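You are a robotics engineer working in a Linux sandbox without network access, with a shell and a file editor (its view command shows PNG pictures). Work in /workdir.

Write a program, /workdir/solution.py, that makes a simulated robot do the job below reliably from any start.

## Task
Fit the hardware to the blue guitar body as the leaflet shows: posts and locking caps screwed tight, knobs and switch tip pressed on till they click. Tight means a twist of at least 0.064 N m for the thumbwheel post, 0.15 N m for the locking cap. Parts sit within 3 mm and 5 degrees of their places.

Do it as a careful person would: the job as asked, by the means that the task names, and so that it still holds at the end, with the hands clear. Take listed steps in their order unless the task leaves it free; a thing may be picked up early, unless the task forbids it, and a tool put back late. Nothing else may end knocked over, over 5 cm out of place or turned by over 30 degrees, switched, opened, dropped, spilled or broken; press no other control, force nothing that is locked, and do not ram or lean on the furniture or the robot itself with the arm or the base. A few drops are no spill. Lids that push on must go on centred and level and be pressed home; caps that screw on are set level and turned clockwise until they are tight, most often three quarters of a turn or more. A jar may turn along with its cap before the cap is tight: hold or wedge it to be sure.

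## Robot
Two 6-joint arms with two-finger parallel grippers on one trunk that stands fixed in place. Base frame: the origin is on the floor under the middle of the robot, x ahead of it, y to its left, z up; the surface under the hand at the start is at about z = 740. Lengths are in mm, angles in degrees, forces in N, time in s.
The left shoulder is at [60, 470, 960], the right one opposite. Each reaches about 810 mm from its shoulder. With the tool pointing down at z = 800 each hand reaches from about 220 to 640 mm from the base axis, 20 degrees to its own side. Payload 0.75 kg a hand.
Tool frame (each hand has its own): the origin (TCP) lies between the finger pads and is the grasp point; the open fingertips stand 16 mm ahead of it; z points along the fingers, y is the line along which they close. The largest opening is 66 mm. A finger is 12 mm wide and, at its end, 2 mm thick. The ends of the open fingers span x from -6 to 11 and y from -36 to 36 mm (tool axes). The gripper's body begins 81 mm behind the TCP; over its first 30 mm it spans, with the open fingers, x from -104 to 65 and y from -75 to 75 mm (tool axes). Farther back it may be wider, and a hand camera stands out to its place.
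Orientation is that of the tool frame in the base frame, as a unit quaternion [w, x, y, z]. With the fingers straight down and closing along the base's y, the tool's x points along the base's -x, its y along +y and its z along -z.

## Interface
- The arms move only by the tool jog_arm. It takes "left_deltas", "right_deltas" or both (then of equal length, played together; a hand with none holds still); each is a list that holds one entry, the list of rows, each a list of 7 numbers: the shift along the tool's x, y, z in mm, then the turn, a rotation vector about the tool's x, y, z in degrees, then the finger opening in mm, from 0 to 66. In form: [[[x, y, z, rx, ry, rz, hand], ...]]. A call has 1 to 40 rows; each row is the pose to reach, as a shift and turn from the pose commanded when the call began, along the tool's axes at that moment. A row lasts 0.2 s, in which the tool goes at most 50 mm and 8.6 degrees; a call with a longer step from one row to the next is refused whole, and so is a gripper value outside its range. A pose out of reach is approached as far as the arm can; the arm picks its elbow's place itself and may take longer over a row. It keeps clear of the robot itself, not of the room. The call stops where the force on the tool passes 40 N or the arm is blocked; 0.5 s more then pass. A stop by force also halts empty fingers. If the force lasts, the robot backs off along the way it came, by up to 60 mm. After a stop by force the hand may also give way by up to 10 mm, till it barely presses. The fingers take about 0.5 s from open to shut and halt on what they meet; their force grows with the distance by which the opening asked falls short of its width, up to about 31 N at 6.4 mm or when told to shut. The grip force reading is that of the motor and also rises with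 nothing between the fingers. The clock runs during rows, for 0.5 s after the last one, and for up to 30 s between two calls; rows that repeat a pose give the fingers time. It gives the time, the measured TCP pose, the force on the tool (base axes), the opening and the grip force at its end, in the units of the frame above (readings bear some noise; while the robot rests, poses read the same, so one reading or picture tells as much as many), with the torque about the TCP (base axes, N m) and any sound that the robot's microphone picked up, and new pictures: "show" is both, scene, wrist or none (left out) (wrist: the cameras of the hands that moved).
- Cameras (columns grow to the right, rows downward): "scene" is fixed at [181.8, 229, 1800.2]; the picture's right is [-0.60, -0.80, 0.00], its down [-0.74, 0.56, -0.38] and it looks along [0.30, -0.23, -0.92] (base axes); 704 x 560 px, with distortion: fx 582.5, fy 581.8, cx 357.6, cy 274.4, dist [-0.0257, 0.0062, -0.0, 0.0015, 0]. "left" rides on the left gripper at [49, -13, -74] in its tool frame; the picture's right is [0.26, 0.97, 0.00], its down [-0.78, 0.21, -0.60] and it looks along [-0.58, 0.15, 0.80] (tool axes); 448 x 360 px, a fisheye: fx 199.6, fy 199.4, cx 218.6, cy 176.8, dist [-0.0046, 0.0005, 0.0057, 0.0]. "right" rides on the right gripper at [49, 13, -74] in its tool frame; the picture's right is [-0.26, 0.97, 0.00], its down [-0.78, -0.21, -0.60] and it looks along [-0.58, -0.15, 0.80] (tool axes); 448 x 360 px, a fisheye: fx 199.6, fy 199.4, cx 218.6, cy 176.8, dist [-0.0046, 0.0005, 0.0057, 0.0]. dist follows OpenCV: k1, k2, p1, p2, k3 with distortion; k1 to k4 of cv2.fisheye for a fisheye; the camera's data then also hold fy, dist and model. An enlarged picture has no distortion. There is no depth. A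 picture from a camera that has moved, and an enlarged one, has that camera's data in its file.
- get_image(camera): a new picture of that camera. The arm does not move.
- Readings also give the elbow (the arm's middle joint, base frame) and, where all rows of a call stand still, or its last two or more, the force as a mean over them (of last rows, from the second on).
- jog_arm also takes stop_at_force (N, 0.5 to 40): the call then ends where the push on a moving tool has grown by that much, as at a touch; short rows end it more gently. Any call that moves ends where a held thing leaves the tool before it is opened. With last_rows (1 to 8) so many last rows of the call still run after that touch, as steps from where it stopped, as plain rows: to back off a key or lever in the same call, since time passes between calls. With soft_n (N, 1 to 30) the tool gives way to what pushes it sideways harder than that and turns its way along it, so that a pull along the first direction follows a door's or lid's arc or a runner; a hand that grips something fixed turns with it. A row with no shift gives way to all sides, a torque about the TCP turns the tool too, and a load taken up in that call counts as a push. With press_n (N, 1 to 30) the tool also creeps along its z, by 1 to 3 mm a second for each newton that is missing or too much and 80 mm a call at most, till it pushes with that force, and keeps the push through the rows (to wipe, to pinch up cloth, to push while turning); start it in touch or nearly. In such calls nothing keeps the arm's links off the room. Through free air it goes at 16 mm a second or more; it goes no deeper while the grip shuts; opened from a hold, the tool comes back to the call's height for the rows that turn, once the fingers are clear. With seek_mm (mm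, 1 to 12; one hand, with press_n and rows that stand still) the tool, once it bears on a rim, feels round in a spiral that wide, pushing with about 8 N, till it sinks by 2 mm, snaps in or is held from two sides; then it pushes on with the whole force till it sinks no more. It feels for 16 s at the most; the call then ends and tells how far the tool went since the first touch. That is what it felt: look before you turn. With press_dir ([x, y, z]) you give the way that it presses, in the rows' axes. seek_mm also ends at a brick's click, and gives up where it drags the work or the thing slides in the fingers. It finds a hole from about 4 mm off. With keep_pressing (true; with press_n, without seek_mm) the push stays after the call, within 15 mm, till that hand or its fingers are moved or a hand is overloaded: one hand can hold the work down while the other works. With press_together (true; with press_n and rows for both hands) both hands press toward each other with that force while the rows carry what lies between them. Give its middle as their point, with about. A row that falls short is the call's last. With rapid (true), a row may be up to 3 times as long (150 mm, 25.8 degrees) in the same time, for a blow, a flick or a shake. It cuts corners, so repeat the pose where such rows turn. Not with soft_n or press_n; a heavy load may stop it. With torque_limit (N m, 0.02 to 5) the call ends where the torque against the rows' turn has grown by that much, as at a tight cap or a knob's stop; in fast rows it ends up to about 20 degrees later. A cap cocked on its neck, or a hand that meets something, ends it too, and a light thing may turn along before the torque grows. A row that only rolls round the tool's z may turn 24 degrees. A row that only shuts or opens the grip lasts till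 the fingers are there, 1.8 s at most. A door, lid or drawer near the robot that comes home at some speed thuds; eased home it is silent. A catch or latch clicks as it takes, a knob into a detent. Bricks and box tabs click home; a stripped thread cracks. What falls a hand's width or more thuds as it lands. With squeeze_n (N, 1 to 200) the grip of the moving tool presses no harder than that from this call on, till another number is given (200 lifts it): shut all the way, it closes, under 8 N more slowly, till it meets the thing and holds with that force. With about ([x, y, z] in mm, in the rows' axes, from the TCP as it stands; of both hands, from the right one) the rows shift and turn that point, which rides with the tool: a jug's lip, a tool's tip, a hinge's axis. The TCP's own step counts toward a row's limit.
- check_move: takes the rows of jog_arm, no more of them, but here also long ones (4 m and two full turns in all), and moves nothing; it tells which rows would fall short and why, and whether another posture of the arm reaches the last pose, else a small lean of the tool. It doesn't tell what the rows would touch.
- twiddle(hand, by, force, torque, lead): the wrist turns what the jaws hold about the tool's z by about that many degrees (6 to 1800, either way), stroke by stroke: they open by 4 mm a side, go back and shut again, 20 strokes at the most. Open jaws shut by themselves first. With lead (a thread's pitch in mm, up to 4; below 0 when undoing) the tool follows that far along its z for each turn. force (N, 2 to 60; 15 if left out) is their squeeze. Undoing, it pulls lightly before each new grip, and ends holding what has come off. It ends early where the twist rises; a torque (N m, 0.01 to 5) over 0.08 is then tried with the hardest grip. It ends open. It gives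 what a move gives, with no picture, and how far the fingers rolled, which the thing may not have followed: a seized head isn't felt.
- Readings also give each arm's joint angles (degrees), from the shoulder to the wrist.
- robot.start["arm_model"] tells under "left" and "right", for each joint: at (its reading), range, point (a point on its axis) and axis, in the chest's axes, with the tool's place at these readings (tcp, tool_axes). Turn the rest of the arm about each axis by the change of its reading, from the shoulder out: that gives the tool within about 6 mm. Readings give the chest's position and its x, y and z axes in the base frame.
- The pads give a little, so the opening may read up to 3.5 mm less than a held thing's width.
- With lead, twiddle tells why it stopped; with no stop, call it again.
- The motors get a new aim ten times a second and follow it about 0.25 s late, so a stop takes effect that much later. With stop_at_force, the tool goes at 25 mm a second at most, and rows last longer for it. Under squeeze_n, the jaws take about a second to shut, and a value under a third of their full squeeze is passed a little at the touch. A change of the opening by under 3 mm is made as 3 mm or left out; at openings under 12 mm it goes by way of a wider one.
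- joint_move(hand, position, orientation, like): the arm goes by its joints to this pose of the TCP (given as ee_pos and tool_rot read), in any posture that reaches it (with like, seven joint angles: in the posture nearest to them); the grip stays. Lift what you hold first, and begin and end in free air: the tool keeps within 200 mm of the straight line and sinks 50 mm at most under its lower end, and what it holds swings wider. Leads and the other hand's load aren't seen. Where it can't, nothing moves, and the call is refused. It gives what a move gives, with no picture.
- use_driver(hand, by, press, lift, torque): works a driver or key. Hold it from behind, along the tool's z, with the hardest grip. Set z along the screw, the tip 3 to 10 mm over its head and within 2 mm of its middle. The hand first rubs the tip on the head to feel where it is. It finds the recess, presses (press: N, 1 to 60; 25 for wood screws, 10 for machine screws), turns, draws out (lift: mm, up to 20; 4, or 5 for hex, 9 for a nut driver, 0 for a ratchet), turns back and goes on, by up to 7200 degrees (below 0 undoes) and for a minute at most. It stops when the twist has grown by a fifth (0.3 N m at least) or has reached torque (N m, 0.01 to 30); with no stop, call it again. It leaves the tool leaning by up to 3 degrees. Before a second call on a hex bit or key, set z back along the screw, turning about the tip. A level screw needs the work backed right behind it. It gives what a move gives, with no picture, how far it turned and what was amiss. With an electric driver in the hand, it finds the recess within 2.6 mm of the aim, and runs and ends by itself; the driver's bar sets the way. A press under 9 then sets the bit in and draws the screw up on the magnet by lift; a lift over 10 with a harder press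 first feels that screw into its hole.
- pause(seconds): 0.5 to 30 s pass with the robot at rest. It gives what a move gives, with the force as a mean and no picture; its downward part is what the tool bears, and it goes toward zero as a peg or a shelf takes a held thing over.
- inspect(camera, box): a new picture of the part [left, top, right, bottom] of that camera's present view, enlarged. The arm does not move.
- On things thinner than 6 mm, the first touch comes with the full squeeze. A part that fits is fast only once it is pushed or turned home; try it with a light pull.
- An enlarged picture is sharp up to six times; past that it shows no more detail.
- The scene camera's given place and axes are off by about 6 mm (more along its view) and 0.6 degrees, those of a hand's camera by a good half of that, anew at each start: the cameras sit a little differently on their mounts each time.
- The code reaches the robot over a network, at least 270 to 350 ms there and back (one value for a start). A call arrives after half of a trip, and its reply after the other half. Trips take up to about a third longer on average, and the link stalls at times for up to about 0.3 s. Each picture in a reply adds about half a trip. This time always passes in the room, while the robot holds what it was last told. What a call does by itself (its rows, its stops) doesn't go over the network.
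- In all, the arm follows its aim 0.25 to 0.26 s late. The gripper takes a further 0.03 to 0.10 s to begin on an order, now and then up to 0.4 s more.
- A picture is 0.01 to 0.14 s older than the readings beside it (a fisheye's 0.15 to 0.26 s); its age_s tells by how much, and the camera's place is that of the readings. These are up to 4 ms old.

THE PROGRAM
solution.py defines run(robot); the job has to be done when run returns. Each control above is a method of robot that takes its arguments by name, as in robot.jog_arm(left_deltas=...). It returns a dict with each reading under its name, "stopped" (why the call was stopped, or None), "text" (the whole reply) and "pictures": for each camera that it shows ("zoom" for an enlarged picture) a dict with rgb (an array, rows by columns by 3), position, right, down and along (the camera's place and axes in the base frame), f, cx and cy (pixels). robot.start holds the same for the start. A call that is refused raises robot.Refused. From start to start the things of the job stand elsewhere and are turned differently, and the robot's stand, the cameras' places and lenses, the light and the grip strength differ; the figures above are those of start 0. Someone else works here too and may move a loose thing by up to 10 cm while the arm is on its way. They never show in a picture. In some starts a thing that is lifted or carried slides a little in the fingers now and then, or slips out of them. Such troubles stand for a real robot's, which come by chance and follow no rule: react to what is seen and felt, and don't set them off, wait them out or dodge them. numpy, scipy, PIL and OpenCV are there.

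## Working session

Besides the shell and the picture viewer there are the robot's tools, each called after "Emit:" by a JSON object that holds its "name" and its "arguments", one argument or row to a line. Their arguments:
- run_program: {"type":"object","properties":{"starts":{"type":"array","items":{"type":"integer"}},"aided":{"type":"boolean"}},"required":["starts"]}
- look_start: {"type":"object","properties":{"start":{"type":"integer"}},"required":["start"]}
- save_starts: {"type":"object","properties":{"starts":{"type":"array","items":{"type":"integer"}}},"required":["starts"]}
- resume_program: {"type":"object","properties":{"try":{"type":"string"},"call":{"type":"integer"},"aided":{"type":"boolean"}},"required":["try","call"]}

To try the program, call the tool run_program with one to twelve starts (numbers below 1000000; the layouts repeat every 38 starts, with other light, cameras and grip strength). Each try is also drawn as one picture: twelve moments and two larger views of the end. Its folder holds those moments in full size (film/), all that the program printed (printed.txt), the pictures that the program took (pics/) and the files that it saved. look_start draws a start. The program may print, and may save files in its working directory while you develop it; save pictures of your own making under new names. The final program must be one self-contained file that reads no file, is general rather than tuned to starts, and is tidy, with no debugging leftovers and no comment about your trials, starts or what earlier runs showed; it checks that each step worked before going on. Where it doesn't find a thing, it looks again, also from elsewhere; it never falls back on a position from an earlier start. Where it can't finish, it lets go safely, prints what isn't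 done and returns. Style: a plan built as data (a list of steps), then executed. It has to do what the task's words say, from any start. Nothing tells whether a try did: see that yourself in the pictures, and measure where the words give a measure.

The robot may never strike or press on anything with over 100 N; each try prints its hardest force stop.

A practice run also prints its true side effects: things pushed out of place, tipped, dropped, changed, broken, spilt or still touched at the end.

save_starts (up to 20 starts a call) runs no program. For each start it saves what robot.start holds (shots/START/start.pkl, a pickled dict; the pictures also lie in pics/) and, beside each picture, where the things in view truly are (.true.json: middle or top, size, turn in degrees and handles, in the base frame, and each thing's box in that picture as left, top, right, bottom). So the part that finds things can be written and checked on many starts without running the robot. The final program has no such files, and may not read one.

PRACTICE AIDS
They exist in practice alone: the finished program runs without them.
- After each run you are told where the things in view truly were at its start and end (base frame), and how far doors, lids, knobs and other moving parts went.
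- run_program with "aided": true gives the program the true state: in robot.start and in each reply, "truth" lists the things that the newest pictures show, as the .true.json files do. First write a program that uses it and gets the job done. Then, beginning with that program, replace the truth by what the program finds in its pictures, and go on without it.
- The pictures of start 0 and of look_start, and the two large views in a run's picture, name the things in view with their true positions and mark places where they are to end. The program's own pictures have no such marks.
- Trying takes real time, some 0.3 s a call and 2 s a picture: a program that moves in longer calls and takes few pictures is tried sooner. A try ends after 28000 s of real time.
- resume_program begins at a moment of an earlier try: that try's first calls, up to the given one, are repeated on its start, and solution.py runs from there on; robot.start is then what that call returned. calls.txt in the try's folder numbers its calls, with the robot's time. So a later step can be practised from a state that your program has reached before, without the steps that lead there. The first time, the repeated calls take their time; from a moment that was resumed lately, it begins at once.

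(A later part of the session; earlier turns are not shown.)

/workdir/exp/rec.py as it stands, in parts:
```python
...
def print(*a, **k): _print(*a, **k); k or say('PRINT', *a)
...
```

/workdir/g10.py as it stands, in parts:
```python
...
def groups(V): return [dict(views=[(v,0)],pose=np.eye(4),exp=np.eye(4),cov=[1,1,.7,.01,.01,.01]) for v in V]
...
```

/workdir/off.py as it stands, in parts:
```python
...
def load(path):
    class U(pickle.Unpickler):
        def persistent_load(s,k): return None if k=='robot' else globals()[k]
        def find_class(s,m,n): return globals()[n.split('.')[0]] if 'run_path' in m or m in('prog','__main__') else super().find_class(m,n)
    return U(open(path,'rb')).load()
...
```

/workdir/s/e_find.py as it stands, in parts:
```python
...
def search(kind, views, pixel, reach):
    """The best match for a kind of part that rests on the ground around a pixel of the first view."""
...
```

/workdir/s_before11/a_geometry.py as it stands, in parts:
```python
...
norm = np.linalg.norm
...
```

```bash
cd /workdir && cat > pk.py <<'E'
import sys,re,glob,numpy as np
rows=[]
for d in sorted(glob.glob('runs/%s_start*'%sys.argv[1])):
    L=[re.sub(r' +',' ',l.rstrip()).replace('[ ','[') for l in open(d+'/dev.txt')]
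    for i,l in enumerate(L):
        if ' plan ' in l and 'NONE' not in l:
            for j in range(i+1,min(i+5,len(L))):
                if ' plan ' in L[j]: break
                m=re.search(r'settle \[(.*?)\] -> \[(.*?)\] \[(.*?)\] (\d) calls',L[j])
                if m:
                    a,b=(np.array(x.split(),float) for x in m.groups()[:2])
                    rows.append((d[5:],L[j].split(']')[0],l.split('plan ')[1].split(' [')[0],a,b,int(m[4]),L[j+1][:110]))
                    break
A=np.array([r[3] for r in rows]); print(len(rows),'lateral',np.percentile(np.linalg.norm(A[:,:2],axis=1),[50,75,90,95,99]).round(1),'z',np.percentile(A[:,2],[1,5,25,50,75,95,99]).round(1))
for r in rows:
    if np.linalg.norm(r[3][:2])>3 or r[3][2]>3.5 or np.linalg.norm(r[4])>2.5: print(*r)
E
python3 pk.py 014; python3 pk.py 013
```

```text
319 lateral [0.9 1.4 2.  2.6 4.5] z [-2.6 -1.7 -0.6  0.1  0.8  2.4  6.7]
014_start1 [425 1070 bridge [ 3.98 -2.29  9.39] [ 4.31 -3.42  8.75] 4 [427 1080] PRINT bridge at (0, 44): the fingers did not get hold of it; looking again
014_start10 [118 269 cream pickup [ 1.55 -3.07  4.98] [ 1.19 -1.37  5.27] 4 [121 273] measure [5.69 -3.17 9.81 6.86 1.94 0.96] sc 0.46 last 0.20 y -1.53 w 37.8
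014_start10 [182 407 pickup ring [ 1.07 -0.7   0.43] [2.08 0.25 1.99] 4 [185 410] measure [0.93 0.15 -0.73 -0.28 -0.11 0.15] sc 0.94 last 0.47 y 0.64 w 45.6
014_start10 [565 1335 bridge [-4.41  1.21  1.76] [-4.18  0.95  1.62] 5 [568 1339] measure [1.26 -0.14 -2.26 1.35 0.65 1.2 ] sc 0.70 last 0.49 y 0.54 w 15.4
014_start10 [836 1815 saddle [-3.05 -0.59  1.1 ] [ 1.58 -0.29  1.82] 4 [839 1818] measure [-0.3 0.36 1.35 -3.63 2.42 -3.07] sc 0.81 last 0.80 y 0.29 w 5.3
014_start12 [597 1548 tailpiece [-1.95 -2.39  1.57] [-1.82 -0.95  1.32] 4 [600 1551] measure [-0.07 1.12 0.3 -3.7 -1.83 -0.66] sc 0.70 last 0.51 y 1.21 w 17.2
014_start12 [883 2187 locking cap [4.45 0.92 9.62] [ 0.32 -1.93  0.22] 4 [886 2191] measure [0.93 -0.41 -0.33 0.35 2.7 0.6 ] sc 0.70 last 0.35 y 0.16 w 18.8
014_start13 [583 1385 saddle [ 1.98 -0.34  3.76] [-0.31  0.53 -0.12] 3 [586 1388] measure [0.08 0.02 -0.64 0.02 -0.09 -0.23] sc 0.91 last 0.86 y 0.50 w 6.8
014_start18 [198 416 thumbwheel post [ 0.2  -2.25  0.49] [-0.63  0.42 -2.52] 4 [201 420] measure [-1.05 -25.59 1.19 179.07 -3.01 16.89] sc 0.69 last 0.76 y 1.25 w 4.8
014_start4 [455 1130 bridge [ 3.96 -1.13  7.04] [-6.43  0.34 -4.15] 4 [458 1134] measure [0.74 0.96 -4.09 8.2 0.62 1.47] sc 0.16 last 0.25 y 2.30 w 11.8
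014_start4 [558 1364 bridge [-0.15 -0.72  1.7 ] [ 0.85 -0.36  2.66] 4 [561 1367] measure [-1.34 -0.14 0.52 -0.25 -0.37 0.37] sc 0.61 last 0.21 y 0.36 w 11.8
014_start4 [895 1975 saddle [-0.66 -0.41 -1.34] [ 2.13 -0.13  1.45] 4 [898 1978] measure [-0.07 -0.57 -0.34 3.69 -0.21 0.18] sc 0.78 last 0.76 y 0.35 w 5.3
014_start4 [1531 3373 knob [1.51 3.18 0.55] [-0.7   0.56 -0.4 ] 1 [1534 3376] measure [0.67 -0.39 0.01 -2.2 -0.39 2.56] sc 0.60 last 0.33 y 0.15 w 22.6
014_start6 [532 1323 bridge [ 4.86  1.31 10.83] [ 5.11  1.06 10.51] 4 [534 1328] PRINT bridge at (0, 44): the fingers did not get hold of it; looking again
014_start7 [457 1142 bridge [-0.98  2.94 -0.66] [-0.36  0.26  0.58] 1 [460 1145] measure [3.75 -0.04 -1.36 0.08 -2.9 -1.47] sc 0.44 last 0.32 y 0.37 w 15.5
014_start7 [711 1597 tailpiece [ 2.52 -0.33  0.7 ] [ 1.36 -1.29  2.31] 4 [714 1600] measure [0.36 -0.05 1.11 0.86 0.1 0.45] sc 0.71 last 0.47 y 0.56 w 17.3
014_start9 [764 1707 saddle [2.55 0.35 2.41] [1.42 1.34 3.23] 4 [767 1711] measure [-0.08 -0.28 0.48 1.18 1.05 2.09] sc 0.80 last 0.94 y 0.45 w 5.5
271 lateral [1.  1.5 2.1 2.5 4.3] z [-2.4 -1.7 -0.7  0.   0.7  2.3  3.5]
013_start10 [100 252 cream pickup [ 1.72 -3.75  2.57] [-0.18 -4.13  2.41] 4 [103 256] measure [-0.58 0.45 -0.77 -2.97 0.15 -0.07] sc 0.28 y 0.55 w 40.3
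013_start11 [1143 2750 switch tip [1.83 2.54 0.85] [0.34 0.27 0.32] 3 [1146 2753] measure [0.24 -0. -0.06 0.32 0.93 0.42] sc 0.88 y 0.58 w 8.2
013_start12 [61 160 black pickup [1.43 0.54 3.77] [0.66 0.53 0.42] 4 [64 164] measure [0.24 -0.05 -0.12 0.7 -0.14 0.21] sc 0.69 y 0.61 w 37.3
013_start12 [606 1431 tailpiece [-0.03 -3.72  2.41] [ 0.52 -2.59  4.29] 4 [609 1435] measure [0.75 1.32 0.28 -3.47 -1.83 -0.66] sc 0.79 y 1.43 w 17.2
013_start12 [1457 3086 knob [1.2  0.09 2.53] [ 1.05 -0.11  2.69] 4 [1460 3090] measure [1.98 0.09 1.54 -1.12 12.18 -0.87] sc 0.75 y 0.38 w 22.3
013_start16 [674 1547 tailpiece [-0.99 -1.37  2.36] [-2.54 -1.18  0.19] 4 [677 1550] measure [0.11 0.38 -0.54 -2.33 1.43 -0.88] sc 0.87 y 0.60 w 17.1
013_start3 [77 202 black pickup [-0.19 -1.77 -1.72] [ 0.4  -1.83 -2.49] 4 [80 206] measure [-0.17 -0.06 -0.96 -0.48 -0.27 -0.03] sc 0.64 y 0.33 w 37.2
013_start3 [1191 2644 knob [-1.19 -2.45 -1.62] [-1.84 -1.05 -1.83] 4 [1194 2647] measure [-0.76 -0.38 -1.24 -0.42 -0.89 1.31] sc 0.56 y 0.06 w 22.8
013_start3 [1223 2706 switch tip [ 3.13 -0.02  0.52] [ 0.3   0.47 -0.54] 1 [1226 2710] measure [0.34 -0.7 -0.45 0.58 -6.14 -1.98] sc 0.74 y 0.07 w 8.4
013_start5 [891 2180 knob [ 5.49 -1.5   7.68] [ 0.04  0.21 -1.06] 4 [894 2184] measure [0.07 0.1 0.32 0.15 0.4 -0.83] sc 0.63 y 0.59 w 22.6
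013_start6 [893 2247 knob [ 3.93 -1.37  2.8 ] [ 3.12 -1.95  1.99] 4 [896 2250] measure [0.41 -0.16 -0.42 -0.81 1.42 1.08] sc 0.47 y 0.27 w 22.1
013_start7 [87 203 cream pickup [ 2.24 -1.29  3.71] [-0.46  0.47 -0.19] 2 [90 206] measure [0.2 -0.02 -0.39 0.76 0.17 0.19] sc 0.57 y 0.63 w 37.4
013_start7 [456 996 thumbwheel post [0.57 4.51 1.9 ] [-2.02  3.58  0.36] 4 [458 1000] PRINT thumbwheel post at (43, 44): the fingers did not get hold of it; looking again
013_start7 [617 1248 thumbwheel post [-8.51  8.86 -0.12] [-4.02  5.04  0.11] 4 [620 1252] measure [-26.9 -3.29 0.16 17.26 -176.47 -2.2 ] sc 0.61 y -0.17 w 20.7
```

```bash
cd /workdir && awk '/STEP 7/,/STEP 9/' runs/014_start13/dev.txt | cut -c1-170 | sed 's/  */ /g; s/\[ /[/g' | head -150; grep calibrated runs/014_start13/dev.txt
```

```text
[575 1365] STEP 7 saddle at (26.25, 44) known cckkksssssstt
[575 1365] plan saddle [62.2 242.6 -37.1] t0 h150 sc0.75 w 8.0 left final lean -38 -38 tips [0. 1.59 8.72] open 14.0
[578 1376] again saddle [61. 245.5 -37. ] t0 h150 sc0.75 [-1.18 2.96 0.02]
[583 1385] settle [1.98 -0.34 3.76] -> [-0.31 0.53 -0.12] [-0.21 0.93 -0.42] 3 calls
[586 1388] measure [0.08 0.02 -0.64 0.02 -0.09 -0.23] sc 0.91 last 0.86 y 0.50 w 6.8
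[588 1392] measure [0.15 0.01 -0.44 -0.01 -0.18 -0.09] sc 0.84 last 0.49 y 0.51 w 6.8
[589 1392] body [-0.4 0.17 1.25 0.32 0.17 0.5 ] sc 0.88 seen 149
[590 1392] mate [-0.34 0.39 -0.02 0.01 0.13 0.12] sc 0.70 seen 209
[595 1402] settle [0.21 1.68 -1.3 ] -> [1.2 1.59 -0.42] [-0.69 0.5 -0.95] 4 calls
[596 1404] sink 10.1 [27.5 39.93 22.77] -> [29.22 39.87 18.98] F [2.9, -1.8, 0.2]
[597 1404] measure 19.2 [0.25 -0.07 -0.47 0.1 0.1 -0.24] sc 0.80 last 0.82 y 0.42 w 6.8
[598 1404] mate [-0.5 -0. 0.03 -0. 0.01 -0.11] sc 0.86 seen 20
[602 1412] settle [3.98 -4.04 -2.53] -> [1.06 -0.37 1.57] [-0.19 -0.21 -0.14] 4 calls
[603 1414] sink 8.6 [26.58 43.69 23.33] -> [26.37 43.84 18.61] F [-0.8, 0.2, 0.6]
[604 1416] lowered 15.3 [26.91 42.95 18.63] F [-1.0, 0.4, 1.9]
[604 1416] sinks False [1.8 -1.5 -0.62 -0.62 -0.28 -0.25]
[605 1416] measure 18.6 [0.16 -0.04 -0.31 0.01 0. -0.09] sc 0.83 last 0.82 y 0.38 w 6.8
[606 1416] mate [0.31 -0.51 -0.01 0.01 -0. 0.04] sc 0.89 seen 38
[609 1422] settle [1.38 -0.71 -3.1 ] -> [0.19 -0.35 1.02] [-0.47 0.1 -0.16] 3 calls
[610 1423] sink 8.0 [26.01 43.19 22.76] -> [26.59 43.02 18.74] F [1.1, -1.5, 0.9]
[611 1423] measure 18.7 [0.06 -0.02 -0.16 0.03 -0.07 -0.12] sc 0.80 last 0.79 y 0.35 w 6.8
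[612 1423] mate [-0.19 0.36 0. -0. 0.02 0.04] sc 0.89 seen 39
[616 1431] settle [0.92 -0.48 -3. ] -> [0.67 0.01 -0.94] [-0.63 0.59 -0.22] 4 calls
[617 1433] sink 6.1 [26.31 43.91 20.8 ] -> [26.57 43.74 18.98] F [4.7, -2.8, 3.4]
[618 1433] measure 19.2 [0.21 -0.06 -0.45 0.05 -0.03 -0.11] sc 0.81 last 0.82 y 0.28 w 6.8
[619 1433] mate [0.17 0.12 0.01 -0.01 0.01 -0.08] sc 0.89 seen 48
[623 1440] settle [1.01 0.14 -2.52] -> [0.59 0.07 1.2 ] [-1.22 0.66 -0.36] 4 calls
[624 1442] sink 8.2 [26.41 44.09 22.95] -> [26.47 45.04 19.58] F [-0.8, 0.7, 0.1]
[625 1442] measure 19.2 [-0.14 0.03 0.23 0.02 -0.1 -0.08] sc 0.82 last 0.82 y 0.31 w 6.8
[626 1442] mate [0.12 -0.3 0.03 -0. 0. -0.1 ] sc 0.89 seen 60
[630 1450] settle [0.95 1.19 -2.65] -> [0.83 -0.06 -0.86] [-0.05 0.31 -0.17] 4 calls
[631 1452] sink 6.1 [26.78 43.67 20.92] -> [28.03 43.63 20.04] F [1.1, -1.0, 0.1]
[632 1453] sink 6.3 [28.03 43.63 20.04] -> [28.26 42.81 20.07] F [-0.6, 1.2, 0.3]
[633 1453] measure 19.2 [-0.34 0.1 0.76 -0.01 0.09 -0.02] sc 0.80 last 0.82 y 0.41 w 6.8
[634 1453] mate [-0.46 -0.01 0.02 0. 0.01 0.1 ] sc 0.88 seen 37
[636 1458] settle [2.82 -0.96 -2.68] -> [0.29 0.08 0.07] [-0.23 0.72 -0.65] 2 calls
[637 1460] sink 7.1 [25.78 43.8 21.88] -> [25.7 44.18 18.73] F [-4.0, 4.8, 0.5]
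[638 1460] measure 18.7 [0.15 -0.05 -0.29 0. 0.01 -0.06] sc 0.83 last 0.81 y 0.36 w 6.8
[639 1460] mate [0.58 0.05 0. -0.01 0. -0.07] sc 0.86 seen 57
[643 1467] settle [0.26 0.58 -2.97] -> [0.87 -0.41 2.03] [-0.85 0.73 -0.47] 4 calls
[644 1469] sink 9.0 [26.74 43.36 23.84] -> [26.08 43.33 20.32] F [-4.6, 4.6, -0.6]
[645 1471] sink 6.5 [26.08 43.33 20.32] -> [27.14 42.75 19.74] F [1.4, -1.2, -1.2]
[646 1471] measure 19.2 [-0.22 0.04 0.3 -0.04 -0.28 0. ] sc 0.79 last 0.79 y 0.40 w 6.8
[647 1471] mate [-0.76 0.07 0.04 -0. 0.02 0.11] sc 0.87 seen 34
[651 1478] settle [1.88 -1.07 -2.72] -> [1.79 -0.67 3.07] [-0.47 -0.5 0.07] 4 calls
[652 1480] sink 10.1 [26.9 43.17 24.92] -> [26.43 44.51 18.45] F [-3.7, 3.4, 0.4]
[653 1482] lowered 15.3 [26.77 42.97 18.28] F [-0.8, 0.7, 1.7]
[653 1482] sinks False [1.87 -1.26 -1.07 -0.72 -0.07 0.51]
[654 1482] measure 18.3 [0.17 -0.03 -0.16 0.04 0.27 -0.1 ] sc 0.85 last 0.84 y 0.36 w 6.8
[655 1482] mate [0.38 -0.01 -0.03 0. -0.01 -0.01] sc 0.90 seen 41
[659 1490] settle [1.39 -0.58 -3.54] -> [-0.21 -0.25 0.29] [-0.94 -0.09 -0.09] 4 calls
[660 1492] sink 7.3 [25.28 43.57 22.11] -> [26.16 44.12 18.57] F [1.5, -2.2, -0.3]
[661 1493] lowered 15.3 [27.85 42.78 19.29] F [-0.5, 0.6, -0.2]
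[661 1493] sinks False [2.57 -1.44 -0.03 -1.34 -0.65 0.13]
[662 1493] measure 19.2 [0.02 -0.01 -0.14 -0.03 -0.11 0.02] sc 0.79 last 0.78 y 0.35 w 6.8
[663 1493] mate [-0.02 -0.1 -0. 0. -0.01 0.15] sc 0.89 seen 38
[667 1501] settle [2.48 -0.97 -2.59] -> [-0.86 0.59 0.17] [-0.08 -0.39 0.44] 4 calls
[668 1503] sink 7.2 [24.6 44.32 21.99] -> [24.45 44.62 19.2 ] F [2.1, -2.3, 0.8]
[669 1503] measure 19.2 [-0.07 0.02 0.15 -0.01 0.02 -0.01] sc 0.82 last 0.81 y 0.36 w 6.8
[670 1503] mate [0.07 0.27 0.04 -0.01 0.01 -0.03] sc 0.90 seen 58
[674 1511] settle [-0.23 0.99 -2.85] -> [0.23 0.72 0.5 ] [-0.57 -0.48 0.4 ] 4 calls
[675 1513] sink 7.5 [25.87 44.51 22.36] -> [25.28 45.97 19.28] F [-4.9, 3.0, -0.5]
[676 1513] measure 19.2 [-0.11 0.04 0.3 -0.01 0.08 -0.03] sc 0.81 last 0.82 y 0.40 w 6.8
[677 1513] mate [0.1 0.4 0.05 0. 0. 0.24] sc 0.86 seen 62
[681 1520] settle [-0.57 1.66 -2.58] -> [-0.23 0.88 -2.95] [-0.78 -0.18 0.42] 4 calls
[682 1522] sink 4.0 [25.52 45.08 18.96] -> [26.34 45.53 18.26] F [0.9, -0.6, 1.2]
[683 1524] lowered 15.4 [26.71 44.8 18.22] F [0.5, -0.5, 1.9]
[683 1524] sinks False [1.28 0.01 -1.2 -0.99 -0.28 0.68]
[684 1524] measure 18.2 [0.02 -0.01 -0.07 -0.03 0.02 0. ] sc 0.85 last 0.85 y 0.39 w 6.8
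[685 1524] mate [0.19 -0.29 0.03 -0.01 0. -0.19] sc 0.88 seen 59
[689 1531] settle [0.86 1.15 -3.72] -> [-0.7 0.76 -0.96] [-0.68 -0.46 0.62] 4 calls
[690 1533] sink 6.0 [25.23 44.68 20.99] -> [26.05 45.38 18.39] F [-1.0, 0.1, -0.3]
[691 1535] lowered 15.4 [27.68 44.52 19.87] F [-4.4, 4.4, -0.3]
[691 1535] sinks False [2.06 0.01 0.42 -0.99 -0.49 0.88]
[692 1535] measure 19.2 [-0.26 0.08 0.6 -0.03 0.06 -0. ] sc 0.81 last 0.85 y 0.47 w 6.8
[693 1535] mate [0.06 -0.29 0.02 -0.01 0. -0. ] sc 0.88 seen 53
[697 1543] settle [2. 0.86 -2.74] -> [0.61 -0.24 1.54] [-1.04 -0.24 0.1 ] 4 calls
[698 1544] sink 8.5 [26.61 43.38 23.51] -> [27.55 44.38 18.25] F [2.7, -2.8, 0.5]
[699 1546] lowered 15.5 [29.86 43.02 18.33] F [-1.6, 0.5, 0.1]
[699 1546] sinks False [4.17 -1.2 -1.13 -1.31 -0.67 0.48]
[700 1546] measure 18.3 [0.09 -0.03 -0.2 -0.02 0. -0.02] sc 0.85 last 0.87 y 0.44 w 6.8
[701 1546] mate [-0.38 0.39 0.01 -0. -0. -0.01] sc 0.90 seen 42
[705 1554] settle [4.08 -0.69 -3.63] -> [0.49 0.31 0.52] [-0.62 -0.3 0.21] 4 calls
[706 1556] sink 7.5 [26.1 44.33 22.49] -> [26.27 44.96 18.94] F [-3.8, 4.7, 0.3]
[707 1556] measure 19.2 [0.11 -0.03 -0.24 -0. -0.03 -0.05] sc 0.86 last 0.84 y 0.40 w 6.8
[708 1556] mate [0.26 -0.33 0.03 -0.01 -0. -0.02] sc 0.87 seen 59
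[712 1564] settle [0.76 1.36 -2.68] -> [-0.05 0.39 -1.85] [-0.47 0. -0.32] 4 calls
[713 1565] sink 5.2 [25.82 44.08 20.16] -> [26.36 44.2 18.18] F [-1.7, 2.4, 0.1]
[714 1567] lowered 15.5 [27.97 43.37 19.05] F [-3.4, 3.6, 0.0]
[714 1567] sinks False [2.4 -0.91 -0.45 -0.84 -0.18 -0.08]
[715 1567] measure 19.2 [0.17 -0.05 -0.33 -0.04 -0.04 0.01] sc 0.84 last 0.83 y 0.35 w 6.8
[716 1567] mate [0.03 0.08 -0.01 0. -0. -0.06] sc 0.89 seen 49
[717 1570] PRINT saddle at (26.25, 44): it does not go in; setting it aside
[720 1578] sink 3.9 [-67.14 368.54 -42.63] -> [-67.08 368.46 -42.69] F [-0.9, 0.1, 2.4]
[722 1581] again saddle [-66.7 368.9 -37. ] t0 h90 sc0.57 [0.37 0.43 -1.28]
[722 1581] plan saddle [-66.7 368.9 -37. ] t0 h90 sc0.57 w 8.0 left final lean -38 -38 tips [0. 1.59 8.72] open 14.0
[724 1584] again saddle [-66.9 369. -37. ] t0 h91 sc0.73 [-0.26 0.12 -0.01]
[726 1588] settle [-0.04 0.24 0.7 ] -> [-0.04 0.24 0.7 ] [0.02 0.04 0.02] 0 calls
[729 1591] measure [0.85 -0.01 -0.34 -0.24 0.59 0.31] sc 0.81 last 0.82 y 0.49 w 6.8
[731 1597] measure [0.1 0.02 -0.44 0. -0.12 -0.16] sc 0.82 last 0.79 y 0.49 w 6.8
[732 1597] body [-0.6 0.09 1.21 0.2 0.04 0.53] sc 0.89 seen 132
[733 1597] mate [-0.19 0.25 -0.02 0.02 0.13 0.19] sc 0.72 seen 182
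[734 1600] settle [-0.28 -0.01 1.38] -> [-0.28 -0.01 1.38] [-0.01 -0.06 -0.2 ] 0 calls
[735 1602] sink 11.9 [25.92 38.15 24.55] -> [25.38 38.96 18.48] F [-4.9, 5.9, 0.2]
[736 1602] measure 19.2 [0.39 -0.12 -0.85 0.04 -0.02 -0.13] sc 0.81 last 0.80 y 0.37 w 6.8
[737 1602] mate [-0.47 0.09 0.03 -0. 0.01 -0.17] sc 0.88 seen 12
[739 1607] settle [0.09 -4.57 -2.42] -> [-0.3 0.33 -0.49] [0.85 1.15 -0.58] 2 calls
[740 1609] sink 6.5 [25.15 44.29 21.23] -> [24.78 44.73 19.32] F [1.2, -1.6, 1.0]
[741 1609] measure 19.2 [0.04 -0.02 -0.09 0.09 0.02 -0.26] sc 0.79 last 0.81 y 0.34 w 6.8
[742 1609] mate [0.53 -0.06 0.02 -0. 0.02 0.09] sc 0.87 seen 48
[746 1616] settle [-0.98 0.94 -2.64] -> [0.58 0.3 -1.06] [0.67 0.8 -0.72] 4 calls
[747 1618] sink 5.9 [26.56 44.2 20.67] -> [26.15 44.37 17.45] F [-2.2, 1.5, -0.4]
[748 1620] lowered 15.2 [26.82 43.54 17.54] F [3.2, -2.6, 3.0]
[748 1620] sinks False [1.24 -0.76 -1.69 0.33 1.06 -0.47]
[749 1620] measure 17.5 [0.17 -0.05 -0.33 0.08 0.01 -0.22] sc 0.80 last 0.79 y 0.28 w 6.8
[750 1620] mate [-0.3 -0.12 0.04 -0.01 0.01 -0.12] sc 0.87 seen 43
[755 1630] settle [1.49 0.53 -1.59] -> [0.78 0.2 -0.89] [-0.16 -0.37 0.23] 4 calls
[756 1632] sink 6.1 [26.46 43.98 20.88] -> [25.75 45.05 17.66] F [-1.6, 0.7, 0.1]
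[757 1634] lowered 15.3 [26.62 44.12 17.61] F [1.5, -1.3, 1.9]
[757 1634] sinks False [1.35 -0.06 -1.66 -0.26 -0.25 0.44]
[758 1634] measure 17.6 [0.09 -0.02 -0.11 0.07 -0.03 -0.17] sc 0.81 last 0.82 y 0.26 w 6.8
[759 1634] mate [0.1 -0.16 0.01 -0.01 0. -0.07] sc 0.86 seen 45
[764 1643] settle [0.27 1.19 -3.86] -> [-1.62 1.3 -1.94] [-0.78 -0.51 0.23] 4 calls
[765 1645] sink 5.1 [24.16 44.92 19.84] -> [24.52 44.94 19.75] F [1.7, -3.4, 2.0]
[766 1645] measure 19.2 [-0.3 0.08 0.53 0.01 -0.11 -0.08] sc 0.80 last 0.82 y 0.33 w 6.8
[767 1645] mate [-0.07 0.8 0.04 -0.01 0.02 0.37] sc 0.85 seen 44
[771 1653] settle [-1.27 0.66 -2.54] -> [-1.04 0.46 -0.9 ] [-0.01 0.2 0.23] 4 calls
[772 1654] sink 6.1 [24.78 44.89 20.93] -> [24.39 44.89 19.26] F [2.6, -2.4, 3.1]
[773 1654] measure 19.2 [0.09 -0.04 -0.32 -0.01 -0.12 -0.05] sc 0.78 last 0.78 y 0.29 w 6.8
[774 1654] mate [-0.22 0.02 0.03 0.01 0.01 0.09] sc 0.87 seen 45
[778 1662] settle [-1.09 0.85 -2.67] -> [0.09 0.67 -1.2 ] [-0.03 -0.23 0.14] 4 calls
[779 1664] sink 5.8 [25.7 45.12 20.66] -> [25.24 44.89 17.75] F [2.6, -2.3, 0.3]
[780 1666] lowered 15.4 [26.18 44.49 17.53] F [-2.4, 1.9, 2.3]
[780 1666] sinks False [1.09 -0.35 -1.83 -0.21 0.46 0.57]
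[781 1666] measure 17.5 [0.08 -0.01 -0.07 0.02 0.16 -0.07] sc 0.78 last 0.79 y 0.27 w 6.8
[782 1666] mate [-0.28 -0.26 0.02 0.01 0. -0.06] sc 0.85 seen 42
[787 1675] settle [0.3 0.7 -4. ] -> [0.16 -0.29 -0.5 ] [-0.55 0.16 0.05] 4 calls
[788 1677] sink 6.5 [25.49 43.89 21.37] -> [25.23 45.29 18.62] F [0.2, -0.4, 0.1]
[789 1677] measure 18.6 [0.06 -0.01 -0.06 0.03 -0.01 -0.08] sc 0.79 last 0.80 y 0.25 w 6.8
[790 1677] mate [-0.19 0.08 0.04 0. 0.01 -0.11] sc 0.89 seen 57
[794 1685] settle [0.17 1.19 -3.28] -> [-1.01 0.69 -2.08] [-0.42 -0.38 0.74] 4 calls
[795 1687] sink 4.9 [24.12 44.85 19.83] -> [23.88 45.16 19.94] F [0.3, 0.2, 1.7]
[796 1689] sink 6.0 [23.88 45.16 19.94] -> [23.94 45.02 19.79] F [1.1, -1.0, 4.7]
[797 1689] measure 19.2 [-0.22 0.06 0.4 -0.01 -0.06 -0.04] sc 0.81 last 0.82 y 0.31 w 6.8
[798 1689] mate [0.27 -0.01 0.03 0.01 0.01 -0.02] sc 0.88 seen 47
[802 1697] settle [-1.2 1.08 -2.75] -> [-0.73 1.69 0.61] [0.24 0.4 0.11] 4 calls
[803 1699] sink 7.6 [24.68 45.84 22.55] -> [23.72 46.03 19.25] F [1.1, -1.1, 1.4]
[804 1699] measure 19.2 [0.02 -0.02 -0.11 -0.03 0.01 -0. ] sc 0.78 last 0.78 y 0.29 w 6.8
[805 1699] mate [-0.01 0.08 0.04 0.02 0.01 0.03] sc 0.87 seen 63
[809 1706] settle [-1.54 2.22 -2.78] -> [-0.51 0.51 -1.06] [-0.71 -0.18 -0.03] 4 calls
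[13 46] calibrated right 8 [47.21 36.7   0.94 -0.9   0.18  0.24  1.34  0.07 -1.15 -0.    0.01 -0.01 -0.24 -0.02  0.   -1.6  -1.72 -0.45 -0.21 -0.32 -0.05] tint -0.43
[23 86] calibrated left 7 [43.08 35.76  2.81  0.84  0.28 -0.13 -2.08 -0.79 -0.66 -0.   -0.02  0.02 -0.05  0.03 -0.   -0.5  -0.53 -3.9   0.28 -0.16  0.21] tint -0.43
```

```bash
cd /workdir && cat s/f_kinematics.py; python3 - <<'E'
from off import *
for s in (0,14,7,4,9,13):
    for f in sorted(glob.glob(f'runs/014_start{s}/state_*_[479].pkl')+glob.glob(f'runs/014_start{s}/state_*_12.pkl'),key=lambda f:int(f.split('_')[2])):
        F=load(f); print(s,f.split('/')[-1].ljust(18),*[('%s sag %s fr %s'%(h.side[0],h.lead[:,0],h.lead[:,1])) for h in F.hands[:1]])
E
```

```text
# ---------------------------------------------------------------- kinematics

SIDES = {'left': -1, 'right': 1}
JOINT_AXES = np.array([Z, Y, Y, Z, Y, Z])
LINKS = np.array([[0, 0, 0], [59.55, 0, 300], [0, 0, 300], [0, 0, 0], [0, 0, 0], [0, 0, 199.74]])
JOINT_RANGE = np.array([[-150, -95, 20, -160, 12, -168], [150, 66, 168, 160, 120, 168]])
LONGEST_SPAN = 592
MOUNTS = {'left': pose((48.63, -12.85, -73.8), turn((-31.18, -23.96, 72.45))),
          'right': pose((48.63, 12.85, -73.8), turn((-25.72, -33.37, 100.82)))}


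def chain(joints):
    """The joints' axes and origins and the tool's pose, seen from the shoulder."""
    rotation, place, axes, origins = np.eye(3), np.zeros(3), [], []
    for angle, axis, link in zip(joints, JOINT_AXES, LINKS):
        axes.append(rotation @ axis)
        origins.append(place)
        rotation = rotation @ turn(axis * angle)
        place = place + rotation @ link
    return np.array(axes), np.array(origins), pose(place, rotation)


def forward(joints):
    return chain(joints)[2]


def span_of(tools):
    """How far the wrist is from the shoulder."""
    return norm(tools[..., :3, 3] - LINKS[5, 2] * tools[..., :3, 2], axis=-1)


def backward(tools):
    """The joint angles for tool poses seen from the shoulder; NaN beyond the arm's reach."""
    wrist = tools[..., :3, 3] - LINKS[5, 2] * tools[..., :3, 2]
    upper, lower, span = norm(LINKS[1]), norm(LINKS[2]), span_of(tools)
    span = np.where((span > 10) & (span < upper + lower), span, np.nan)
    crank = np.arctan2(LINKS[1, 0], LINKS[1, 2])
    waist = np.arctan2(wrist[..., 1], wrist[..., 0])
    shoulder = np.arccos(wrist[..., 2] / span) - np.arccos((upper ** 2 + span ** 2 - lower ** 2) / (2 * upper * span))
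    elbow = np.arccos((span ** 2 - upper ** 2 - lower ** 2) / (2 * upper * lower))
    cos, sin, cos_pitch, sin_pitch = np.cos(waist), np.sin(waist), np.cos(shoulder + elbow), np.sin(shoulder + elbow)
    forearm = np.stack([cos * cos_pitch, sin * cos_pitch, -sin_pitch, -sin, cos, 0 * cos,
                        cos * sin_pitch, sin * sin_pitch, cos_pitch], axis=-1).reshape(*cos.shape, 3, 3)
    rest = np.moveaxis(forearm @ tools[..., :3, :3], (-2, -1), (0, 1))
    return np.degrees(np.stack([waist, shoulder - crank, elbow + crank, np.arctan2(rest[1, 2], rest[0, 2]),
                                np.arccos(rest[2, 2].clip(-1, 1)), np.arctan2(rest[2, 1], -rest[2, 0])], axis=-1))


def jacobian(joints):
    """The tool's shift and turn for one degree of each joint."""
    axes, origins, tool = chain(joints)
    return np.vstack([np.radians(np.cross(axes, tool[:3, 3] - origins)).T, axes.T])


def weight_on(joints):
    """Gravity's torque about each joint, roughly in N m."""
    axes, origins, tool = chain(joints)
    centres = np.array([0.65 * origins[2], (origins[2] + origins[3]) / 2, apply(tool, (-15, 0, -110))])
    carried = np.array([[1, 1, 1], [1, 1, 1], [0, 1, 1], [0, 0, 1], [0, 0, 1], [0, 0, 1]])
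    levers = carried @ centres - carried.sum(axis=1, keepdims=True) * origins
    return (axes[:, 1] * levers[:, 0] - axes[:, 0] * levers[:, 1]) / 100


class Calibration:
    """Where a hand and its camera truly are, as learnt from pictures of known shapes."""

    SHIFT, OFFSET, FLEX, MOUNT = slice(0, 3), slice(3, 9), slice(9, 15), slice(15, 21)
    SPREAD = np.r_[70, 70, 4, 2, 0.7, 0.8, 3, 3, 3, 1e-3, 0.05, 0.1, 0.3, 0.3, 0.3, 3.5, 3.5, 4, 0.3, 0.3, 0.3]
    PLAY = np.r_[0.35, 0.35, 0.35, 0.1, 0.1, 0.1]

    def __init__(self, side, shoulder):
        self.side, self.nominal = side, shoulder
        self.errors, self.sightings = np.zeros(len(self.SPREAD)), []
        self.covariance = np.diag(self.SPREAD ** 2)

    @property
    def shoulder(self):
        return pose(self.errors[self.SHIFT]) @ self.nominal

    @property
    def mount(self):
        return moved(MOUNTS[self.side], self.errors[self.MOUNT])

    def bend(self, joints):
        return self.errors[self.OFFSET] + self.errors[self.FLEX] * weight_on(joints)

    def tool(self, joints):
        return self.shoulder @ forward(joints + self.bend(joints))

    def camera(self, joints):
        return self.tool(joints) @ self.mount

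    def joints(self, tool):
        """The joint readings at which the tool truly has this pose."""
        true = backward(inverse(self.shoulder) @ tool)
        return true if np.isnan(true[0]) else true - self.bend(true - self.errors[self.OFFSET])

    def strain(self, tools):
        """The rough joint readings for many tool poses, and how awkward each pose is; infinite out of reach."""
        tools = inverse(self.shoulder) @ tools
        joints, span = backward(tools) - self.errors[self.OFFSET], span_of(tools)
        room = np.minimum(joints - JOINT_RANGE[0], JOINT_RANGE[1] - joints).min(axis=-1)
        return joints, np.where((room > 0) & (span < LONGEST_SPAN), ramp(span, 560, 600) ** 2 + ramp(room, 15, 0), np.inf)

    def note(self, joints, seen, information):
        """Add a shape's pose as the camera saw it: the body's, or with no joints the fingers'."""
        self.sightings.append((joints, seen, information))

    def misfits(self, errors):
        self.errors = errors
        rows = [errors / self.SPREAD]
        for joints, seen, information in self.sightings:
            camera = self.mount if joints is None else self.camera(joints)
            rows.append(information @ change_to(np.eye(4), camera @ seen))
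        return np.concatenate(rows)

    def solve(self):
        result = least_squares(self.misfits, self.errors, x_scale=self.SPREAD, loss='soft_l1', f_scale=2, max_nfev=12)
        self.errors, self.covariance = result.x, np.linalg.inv(result.jac.T @ result.jac)

    def weigh(self, found, eye, play):
        """The weights for a fit's misfit, allowing for the play of the arm."""
        covariance = np.linalg.inv(found.information / 4 + np.eye(6) * 1e-4) + spread_about(pose(eye), np.eye(4), play)
        return np.linalg.cholesky(np.linalg.inv(covariance)).T

0 state_184_4.pkl    l sag [ 0.04 -0.64 -0.43  0.02  0.05  0.04] fr [0.12 0.85 0.32 0.16 0.25 0.11]
0 state_412_7.pkl    l sag [-0.05 -0.51 -0.47  0.03 -0.01 -0.12] fr [0.1  0.84 0.36 0.06 0.12 0.23]
0 state_483_9.pkl    l sag [-0.01 -0.59 -0.65 -0.08  0.2  -0.19] fr [0.1  0.96 0.31 0.08 0.18 0.14]
0 state_565_12.pkl   l sag [-0.05 -0.61 -0.55 -0.24  0.13 -0.11] fr [0.09 0.8  0.49 0.11 0.19 0.15]
14 state_190_4.pkl    l sag [-0.04 -0.59 -0.45  0.07 -0.06 -0.13] fr [0.11 0.86 0.39 0.15 0.18 0.07]
14 state_432_7.pkl    l sag [-0.01 -0.53 -0.6  -0.02  0.01 -0.1 ] fr [0.2  0.94 0.49 0.08 0.05 0.12]
14 state_484_9.pkl    l sag [-0.04 -0.54 -0.48 -0.17 -0.07 -0.17] fr [0.15 0.93 0.51 0.16 0.1  0.13]
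14 state_566_12.pkl   l sag [-0.02 -0.48 -0.65 -0.17  0.1  -0.15] fr [0.15 0.89 0.42 0.14 0.22 0.04]
7 state_193_4.pkl    l sag [ 0.09 -0.37 -0.63 -0.07  0.07  0.24] fr [ 0.09  0.86  0.26  0.01  0.35 -0.03]
7 state_481_7.pkl    l sag [ 0.01 -0.49 -0.38  0.04  0.05  0.03] fr [0.09 0.77 0.33 0.09 0.11 0.19]
7 state_540_9.pkl    l sag [ 0.02 -0.68 -0.47 -0.07  0.07 -0.06] fr [0.13 0.82 0.32 0.16 0.18 0.14]
7 state_650_12.pkl   l sag [ 0.03 -0.5  -0.27 -0.27 -0.05  0.13] fr [0.2  0.85 0.22 0.21 0.11 0.12]
4 state_184_4.pkl    l sag [ 0.16 -0.84  0.03  0.06 -0.14  0.  ] fr [0.1  0.91 0.24 0.27 0.24 0.32]
4 state_729_7.pkl    l sag [-0.   -0.68 -0.45 -0.44  0.1   0.1 ] fr [0.08 0.85 0.35 0.07 0.32 0.34]
4 state_803_9.pkl    l sag [-0.01 -0.53 -0.91  0.21  0.34 -0.19] fr [0.12 0.84 0.29 0.22 0.2  0.44]
4 state_1114_12.pkl  l sag [-0.08 -0.51 -0.8  -0.07  0.28 -0.31] fr [0.14 0.92 0.41 0.16 0.16 0.13]
9 state_214_4.pkl    l sag [-0.19 -0.74 -0.4   0.08 -0.06 -0.37] fr [0.05 0.83 0.52 0.26 0.22 0.24]
9 state_484_7.pkl    l sag [-0.19 -0.74 -0.4   0.08 -0.06 -0.37] fr [0.05 0.83 0.52 0.26 0.22 0.24]
9 state_589_9.pkl    l sag [-0.2  -0.68 -0.5  -0.13  0.34 -0.24] fr [0.02 0.82 0.37 0.17 0.19 0.25]
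9 state_972_12.pkl   l sag [-0.   -0.78 -0.46 -0.11  0.17 -0.22] fr [0.13 0.74 0.43 0.11 0.3  0.13]
13 state_308_4.pkl    l sag [ 0.26 -0.92 -0.07 -0.01 -0.19  0.28] fr [0.27 0.82 0.33 0.11 0.37 0.35]
13 state_575_7.pkl    l sag [ 0.26 -0.92 -0.07 -0.01 -0.19  0.28] fr [0.27 0.82 0.33 0.11 0.37 0.35]
13 state_1099_9.pkl   l sag [ 0.4  -0.47 -0.4  -0.1  -0.04 -0.  ] fr [0.12 0.9  0.26 0.04 0.27 0.01]
```

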